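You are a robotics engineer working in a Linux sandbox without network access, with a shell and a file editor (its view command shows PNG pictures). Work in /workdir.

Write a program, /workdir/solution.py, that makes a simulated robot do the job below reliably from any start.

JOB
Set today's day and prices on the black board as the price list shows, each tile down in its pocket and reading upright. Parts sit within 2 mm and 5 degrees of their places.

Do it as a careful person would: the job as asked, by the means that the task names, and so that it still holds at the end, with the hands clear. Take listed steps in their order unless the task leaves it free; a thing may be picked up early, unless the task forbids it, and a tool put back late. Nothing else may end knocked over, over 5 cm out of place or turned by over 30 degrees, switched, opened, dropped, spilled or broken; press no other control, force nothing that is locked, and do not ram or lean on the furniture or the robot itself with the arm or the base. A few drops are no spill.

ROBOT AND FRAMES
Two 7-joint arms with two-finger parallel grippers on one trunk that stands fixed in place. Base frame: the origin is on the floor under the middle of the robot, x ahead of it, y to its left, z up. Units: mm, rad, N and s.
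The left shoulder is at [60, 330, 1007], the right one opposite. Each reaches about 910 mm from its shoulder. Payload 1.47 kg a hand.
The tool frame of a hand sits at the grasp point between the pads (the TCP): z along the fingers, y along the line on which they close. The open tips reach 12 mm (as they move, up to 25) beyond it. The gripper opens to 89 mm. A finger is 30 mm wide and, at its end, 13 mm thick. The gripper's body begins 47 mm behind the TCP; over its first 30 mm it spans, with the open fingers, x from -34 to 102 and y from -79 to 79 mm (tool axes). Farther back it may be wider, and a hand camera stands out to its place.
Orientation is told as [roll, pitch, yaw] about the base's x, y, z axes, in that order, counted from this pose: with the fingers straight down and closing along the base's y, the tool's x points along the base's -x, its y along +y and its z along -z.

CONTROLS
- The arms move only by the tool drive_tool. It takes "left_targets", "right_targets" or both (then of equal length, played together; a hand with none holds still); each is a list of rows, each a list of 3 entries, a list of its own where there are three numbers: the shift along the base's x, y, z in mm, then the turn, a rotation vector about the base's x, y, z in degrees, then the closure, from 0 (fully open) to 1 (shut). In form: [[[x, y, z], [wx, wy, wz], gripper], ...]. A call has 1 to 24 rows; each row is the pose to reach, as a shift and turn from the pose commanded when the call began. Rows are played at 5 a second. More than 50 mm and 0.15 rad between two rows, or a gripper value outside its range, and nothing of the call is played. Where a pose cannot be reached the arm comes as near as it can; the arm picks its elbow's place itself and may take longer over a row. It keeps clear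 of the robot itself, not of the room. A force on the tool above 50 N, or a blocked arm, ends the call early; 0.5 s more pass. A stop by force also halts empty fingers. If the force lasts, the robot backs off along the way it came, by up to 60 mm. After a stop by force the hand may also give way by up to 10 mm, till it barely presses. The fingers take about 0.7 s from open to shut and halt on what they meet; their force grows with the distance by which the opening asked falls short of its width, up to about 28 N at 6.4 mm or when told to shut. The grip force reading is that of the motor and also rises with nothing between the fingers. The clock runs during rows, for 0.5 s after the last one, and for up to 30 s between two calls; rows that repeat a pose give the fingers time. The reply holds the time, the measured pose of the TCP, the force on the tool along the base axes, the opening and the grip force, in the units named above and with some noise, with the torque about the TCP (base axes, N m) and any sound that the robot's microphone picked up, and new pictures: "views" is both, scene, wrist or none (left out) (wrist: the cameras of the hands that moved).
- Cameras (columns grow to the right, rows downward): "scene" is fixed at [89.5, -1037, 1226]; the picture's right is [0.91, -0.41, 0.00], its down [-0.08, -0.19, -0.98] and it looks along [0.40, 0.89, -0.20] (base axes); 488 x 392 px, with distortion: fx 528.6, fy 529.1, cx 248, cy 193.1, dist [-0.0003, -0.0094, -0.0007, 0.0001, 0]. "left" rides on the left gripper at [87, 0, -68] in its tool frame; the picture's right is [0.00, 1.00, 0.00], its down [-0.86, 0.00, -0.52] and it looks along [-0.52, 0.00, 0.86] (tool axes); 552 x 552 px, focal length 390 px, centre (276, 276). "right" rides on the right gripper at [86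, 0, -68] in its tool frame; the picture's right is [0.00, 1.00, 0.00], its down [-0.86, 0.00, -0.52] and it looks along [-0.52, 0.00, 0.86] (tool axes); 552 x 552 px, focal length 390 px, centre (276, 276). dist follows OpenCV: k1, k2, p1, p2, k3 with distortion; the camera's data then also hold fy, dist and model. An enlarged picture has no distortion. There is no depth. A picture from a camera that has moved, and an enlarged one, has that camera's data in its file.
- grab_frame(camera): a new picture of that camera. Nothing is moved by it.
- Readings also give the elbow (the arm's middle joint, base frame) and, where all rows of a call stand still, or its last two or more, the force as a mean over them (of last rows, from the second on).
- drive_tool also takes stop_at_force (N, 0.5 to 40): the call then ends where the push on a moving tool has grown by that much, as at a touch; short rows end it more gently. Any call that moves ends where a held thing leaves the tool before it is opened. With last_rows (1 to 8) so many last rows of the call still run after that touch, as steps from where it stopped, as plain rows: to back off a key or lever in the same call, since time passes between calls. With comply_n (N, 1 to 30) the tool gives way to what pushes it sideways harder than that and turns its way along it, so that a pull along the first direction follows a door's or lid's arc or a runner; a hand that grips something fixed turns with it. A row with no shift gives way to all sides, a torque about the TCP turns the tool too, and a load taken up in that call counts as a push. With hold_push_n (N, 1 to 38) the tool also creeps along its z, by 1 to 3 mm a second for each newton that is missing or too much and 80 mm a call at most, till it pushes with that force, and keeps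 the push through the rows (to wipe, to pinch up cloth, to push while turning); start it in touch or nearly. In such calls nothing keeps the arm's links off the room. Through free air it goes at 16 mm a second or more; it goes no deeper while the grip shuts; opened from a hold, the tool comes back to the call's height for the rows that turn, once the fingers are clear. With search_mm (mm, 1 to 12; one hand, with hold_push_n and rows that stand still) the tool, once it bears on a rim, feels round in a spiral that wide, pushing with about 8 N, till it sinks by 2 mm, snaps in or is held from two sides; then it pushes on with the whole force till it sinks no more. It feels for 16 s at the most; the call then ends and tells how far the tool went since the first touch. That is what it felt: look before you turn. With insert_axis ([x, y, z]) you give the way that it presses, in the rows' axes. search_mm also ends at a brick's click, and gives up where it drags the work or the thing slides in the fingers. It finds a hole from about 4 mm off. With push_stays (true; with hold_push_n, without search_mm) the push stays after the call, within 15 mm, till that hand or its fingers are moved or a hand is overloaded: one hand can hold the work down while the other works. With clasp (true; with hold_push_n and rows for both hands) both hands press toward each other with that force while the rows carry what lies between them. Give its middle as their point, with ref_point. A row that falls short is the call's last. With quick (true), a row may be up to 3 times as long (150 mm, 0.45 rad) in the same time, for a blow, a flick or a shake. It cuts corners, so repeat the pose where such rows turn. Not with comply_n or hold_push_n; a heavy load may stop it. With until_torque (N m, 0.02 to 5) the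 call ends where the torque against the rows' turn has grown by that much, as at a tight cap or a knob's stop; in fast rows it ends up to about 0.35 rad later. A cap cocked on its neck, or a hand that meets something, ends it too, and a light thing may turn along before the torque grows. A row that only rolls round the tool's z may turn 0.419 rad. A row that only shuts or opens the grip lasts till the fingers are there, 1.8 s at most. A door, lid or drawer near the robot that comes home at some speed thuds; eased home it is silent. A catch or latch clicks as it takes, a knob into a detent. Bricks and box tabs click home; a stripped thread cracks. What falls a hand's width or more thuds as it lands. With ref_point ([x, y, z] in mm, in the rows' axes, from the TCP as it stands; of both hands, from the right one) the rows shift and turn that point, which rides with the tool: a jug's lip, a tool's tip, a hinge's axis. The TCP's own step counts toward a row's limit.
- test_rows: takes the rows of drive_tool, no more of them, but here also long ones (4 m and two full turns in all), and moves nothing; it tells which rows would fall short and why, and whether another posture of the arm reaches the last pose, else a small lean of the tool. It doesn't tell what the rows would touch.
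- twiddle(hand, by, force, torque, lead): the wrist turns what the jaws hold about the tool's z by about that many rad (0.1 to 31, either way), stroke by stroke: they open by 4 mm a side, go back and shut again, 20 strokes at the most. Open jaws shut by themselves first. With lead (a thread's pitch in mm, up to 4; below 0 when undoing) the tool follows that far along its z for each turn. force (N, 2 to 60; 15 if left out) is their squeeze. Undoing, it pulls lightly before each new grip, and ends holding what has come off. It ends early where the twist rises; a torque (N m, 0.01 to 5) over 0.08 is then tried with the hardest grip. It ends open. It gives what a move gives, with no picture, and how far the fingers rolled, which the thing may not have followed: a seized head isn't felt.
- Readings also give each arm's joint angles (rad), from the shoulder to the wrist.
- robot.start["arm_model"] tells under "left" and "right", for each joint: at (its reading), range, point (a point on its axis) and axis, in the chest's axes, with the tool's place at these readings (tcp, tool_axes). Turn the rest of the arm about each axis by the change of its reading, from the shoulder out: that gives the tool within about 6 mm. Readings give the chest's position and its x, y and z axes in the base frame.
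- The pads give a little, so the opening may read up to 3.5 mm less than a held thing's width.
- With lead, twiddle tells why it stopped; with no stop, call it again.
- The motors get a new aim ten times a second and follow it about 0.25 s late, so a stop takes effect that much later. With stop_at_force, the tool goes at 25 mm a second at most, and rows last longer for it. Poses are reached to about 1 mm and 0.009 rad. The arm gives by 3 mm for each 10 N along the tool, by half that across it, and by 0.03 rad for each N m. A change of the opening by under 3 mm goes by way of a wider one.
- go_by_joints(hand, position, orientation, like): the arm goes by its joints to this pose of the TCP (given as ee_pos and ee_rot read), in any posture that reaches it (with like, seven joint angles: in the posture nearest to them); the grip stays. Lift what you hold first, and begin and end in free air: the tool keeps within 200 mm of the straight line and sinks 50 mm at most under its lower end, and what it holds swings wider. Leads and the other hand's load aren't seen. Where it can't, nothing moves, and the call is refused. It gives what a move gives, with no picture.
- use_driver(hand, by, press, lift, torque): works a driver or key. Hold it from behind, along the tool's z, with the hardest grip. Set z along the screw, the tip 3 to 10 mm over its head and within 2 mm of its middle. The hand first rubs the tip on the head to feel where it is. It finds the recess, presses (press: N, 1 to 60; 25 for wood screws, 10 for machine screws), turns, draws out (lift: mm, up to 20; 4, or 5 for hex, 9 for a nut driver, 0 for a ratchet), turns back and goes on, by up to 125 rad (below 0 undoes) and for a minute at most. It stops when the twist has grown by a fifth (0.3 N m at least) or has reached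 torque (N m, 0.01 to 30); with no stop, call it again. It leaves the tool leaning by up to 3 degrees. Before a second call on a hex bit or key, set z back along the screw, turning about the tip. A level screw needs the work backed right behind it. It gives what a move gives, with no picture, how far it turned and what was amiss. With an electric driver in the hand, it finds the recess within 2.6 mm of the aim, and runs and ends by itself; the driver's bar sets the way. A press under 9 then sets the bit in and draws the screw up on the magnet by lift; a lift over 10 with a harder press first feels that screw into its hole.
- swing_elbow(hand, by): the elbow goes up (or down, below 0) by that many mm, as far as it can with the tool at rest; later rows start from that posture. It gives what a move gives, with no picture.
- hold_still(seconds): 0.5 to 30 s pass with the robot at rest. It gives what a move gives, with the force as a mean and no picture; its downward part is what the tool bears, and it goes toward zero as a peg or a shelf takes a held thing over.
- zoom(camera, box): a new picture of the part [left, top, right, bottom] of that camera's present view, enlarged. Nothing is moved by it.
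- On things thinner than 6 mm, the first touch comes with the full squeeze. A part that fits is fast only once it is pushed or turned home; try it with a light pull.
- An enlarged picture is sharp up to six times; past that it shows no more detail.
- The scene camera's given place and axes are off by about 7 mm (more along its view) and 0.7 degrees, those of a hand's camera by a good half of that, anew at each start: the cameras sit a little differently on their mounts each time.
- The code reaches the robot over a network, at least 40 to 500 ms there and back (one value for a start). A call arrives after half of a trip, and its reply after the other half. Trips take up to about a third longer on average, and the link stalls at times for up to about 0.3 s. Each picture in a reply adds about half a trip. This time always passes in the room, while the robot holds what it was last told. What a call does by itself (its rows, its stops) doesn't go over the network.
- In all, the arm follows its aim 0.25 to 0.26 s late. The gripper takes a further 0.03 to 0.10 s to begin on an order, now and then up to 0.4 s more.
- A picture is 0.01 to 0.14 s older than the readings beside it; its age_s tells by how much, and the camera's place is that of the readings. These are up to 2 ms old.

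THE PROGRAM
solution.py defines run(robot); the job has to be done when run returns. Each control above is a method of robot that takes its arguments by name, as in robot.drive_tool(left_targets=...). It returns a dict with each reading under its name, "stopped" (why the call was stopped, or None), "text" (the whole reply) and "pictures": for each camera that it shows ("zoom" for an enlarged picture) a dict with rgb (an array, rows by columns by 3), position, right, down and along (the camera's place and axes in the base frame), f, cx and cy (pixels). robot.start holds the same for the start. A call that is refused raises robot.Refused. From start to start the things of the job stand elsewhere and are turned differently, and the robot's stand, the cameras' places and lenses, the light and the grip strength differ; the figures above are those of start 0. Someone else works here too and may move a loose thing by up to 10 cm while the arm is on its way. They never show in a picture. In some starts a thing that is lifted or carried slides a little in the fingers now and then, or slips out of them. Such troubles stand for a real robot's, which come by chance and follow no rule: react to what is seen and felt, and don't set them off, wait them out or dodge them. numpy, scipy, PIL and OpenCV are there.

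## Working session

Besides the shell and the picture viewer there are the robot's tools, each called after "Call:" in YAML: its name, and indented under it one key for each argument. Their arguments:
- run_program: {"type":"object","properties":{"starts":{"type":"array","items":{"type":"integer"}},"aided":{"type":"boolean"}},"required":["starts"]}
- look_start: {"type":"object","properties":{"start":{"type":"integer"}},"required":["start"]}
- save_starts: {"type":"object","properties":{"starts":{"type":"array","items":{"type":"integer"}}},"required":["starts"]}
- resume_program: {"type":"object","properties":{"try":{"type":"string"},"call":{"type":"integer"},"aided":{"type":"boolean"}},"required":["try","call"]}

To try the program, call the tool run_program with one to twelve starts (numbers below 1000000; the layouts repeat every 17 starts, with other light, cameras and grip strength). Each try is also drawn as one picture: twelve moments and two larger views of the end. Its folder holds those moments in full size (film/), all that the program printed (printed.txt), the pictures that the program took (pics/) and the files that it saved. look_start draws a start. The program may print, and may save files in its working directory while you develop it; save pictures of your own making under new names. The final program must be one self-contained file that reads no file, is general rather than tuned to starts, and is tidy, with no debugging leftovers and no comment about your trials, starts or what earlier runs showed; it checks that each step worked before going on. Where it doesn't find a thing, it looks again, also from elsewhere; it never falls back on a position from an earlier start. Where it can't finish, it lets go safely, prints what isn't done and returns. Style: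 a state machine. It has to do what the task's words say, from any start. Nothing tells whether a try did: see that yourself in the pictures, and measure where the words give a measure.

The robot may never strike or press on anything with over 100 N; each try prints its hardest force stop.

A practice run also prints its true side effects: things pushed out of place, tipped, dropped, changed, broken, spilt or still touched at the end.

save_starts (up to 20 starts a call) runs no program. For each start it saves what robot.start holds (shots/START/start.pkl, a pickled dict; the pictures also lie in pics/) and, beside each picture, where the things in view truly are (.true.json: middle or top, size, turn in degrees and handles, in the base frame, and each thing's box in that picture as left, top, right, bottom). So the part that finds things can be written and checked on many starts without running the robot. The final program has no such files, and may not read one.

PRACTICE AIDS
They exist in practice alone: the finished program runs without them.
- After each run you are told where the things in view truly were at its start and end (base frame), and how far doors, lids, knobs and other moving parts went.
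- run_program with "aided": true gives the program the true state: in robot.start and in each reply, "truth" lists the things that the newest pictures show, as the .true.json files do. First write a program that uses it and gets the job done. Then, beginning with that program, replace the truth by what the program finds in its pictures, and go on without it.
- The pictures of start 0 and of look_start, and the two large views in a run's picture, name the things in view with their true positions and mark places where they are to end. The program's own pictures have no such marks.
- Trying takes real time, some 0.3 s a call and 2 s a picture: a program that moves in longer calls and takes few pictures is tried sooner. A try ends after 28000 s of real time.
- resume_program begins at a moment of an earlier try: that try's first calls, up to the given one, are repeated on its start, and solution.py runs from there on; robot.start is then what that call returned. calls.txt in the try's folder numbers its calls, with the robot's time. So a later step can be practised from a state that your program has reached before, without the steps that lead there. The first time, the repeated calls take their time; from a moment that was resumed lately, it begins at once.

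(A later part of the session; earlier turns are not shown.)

View /workdir/dev/last034.png

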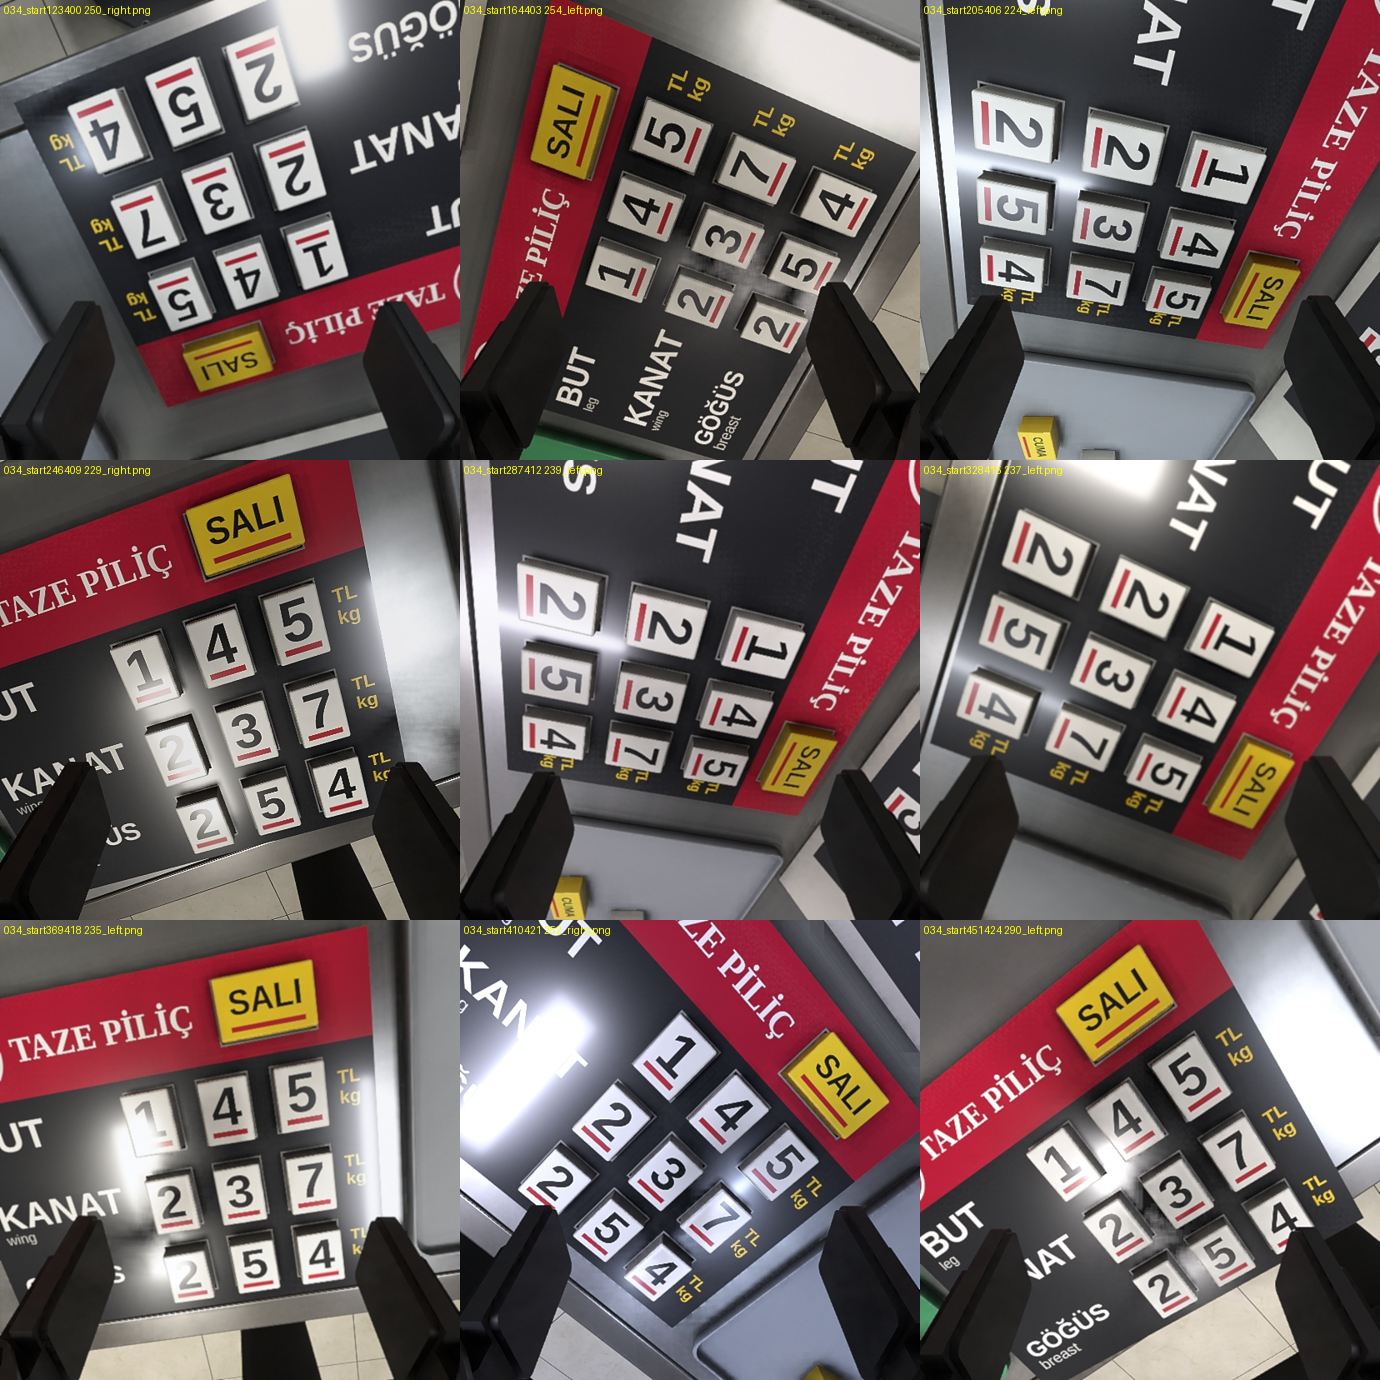

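View /workdir/dev/last035.png

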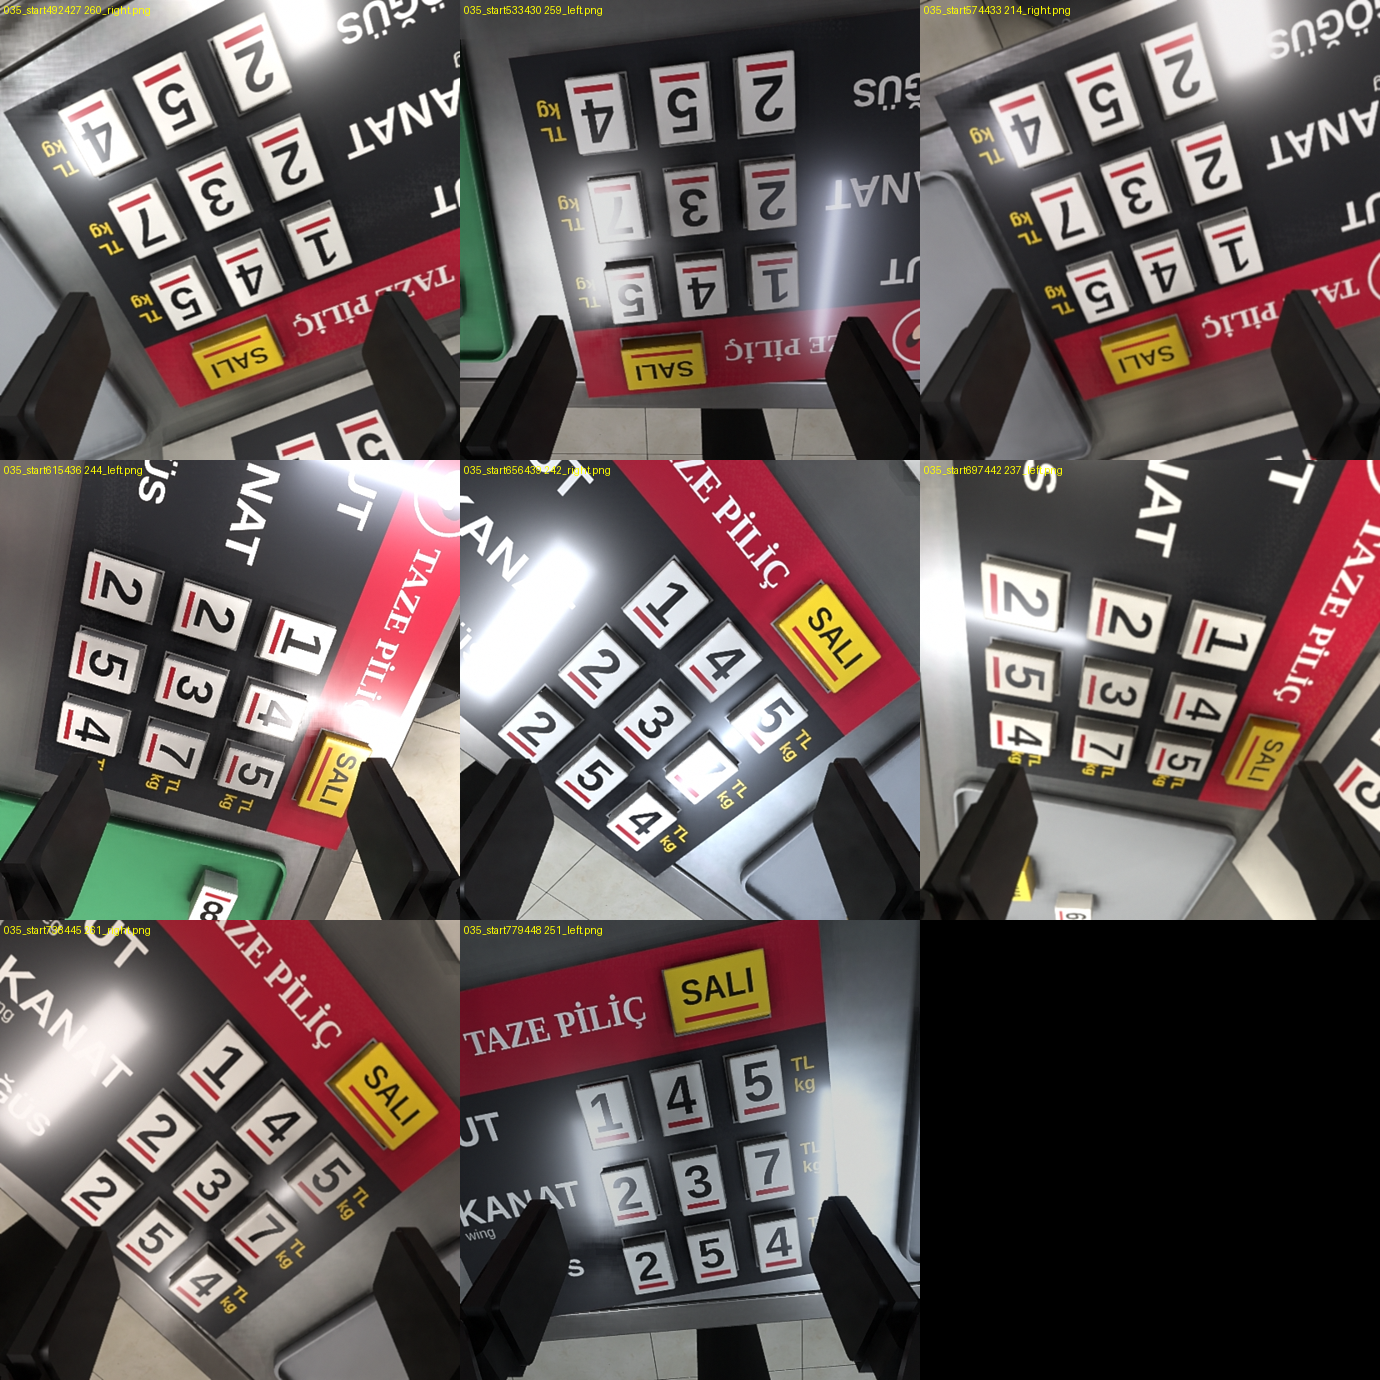

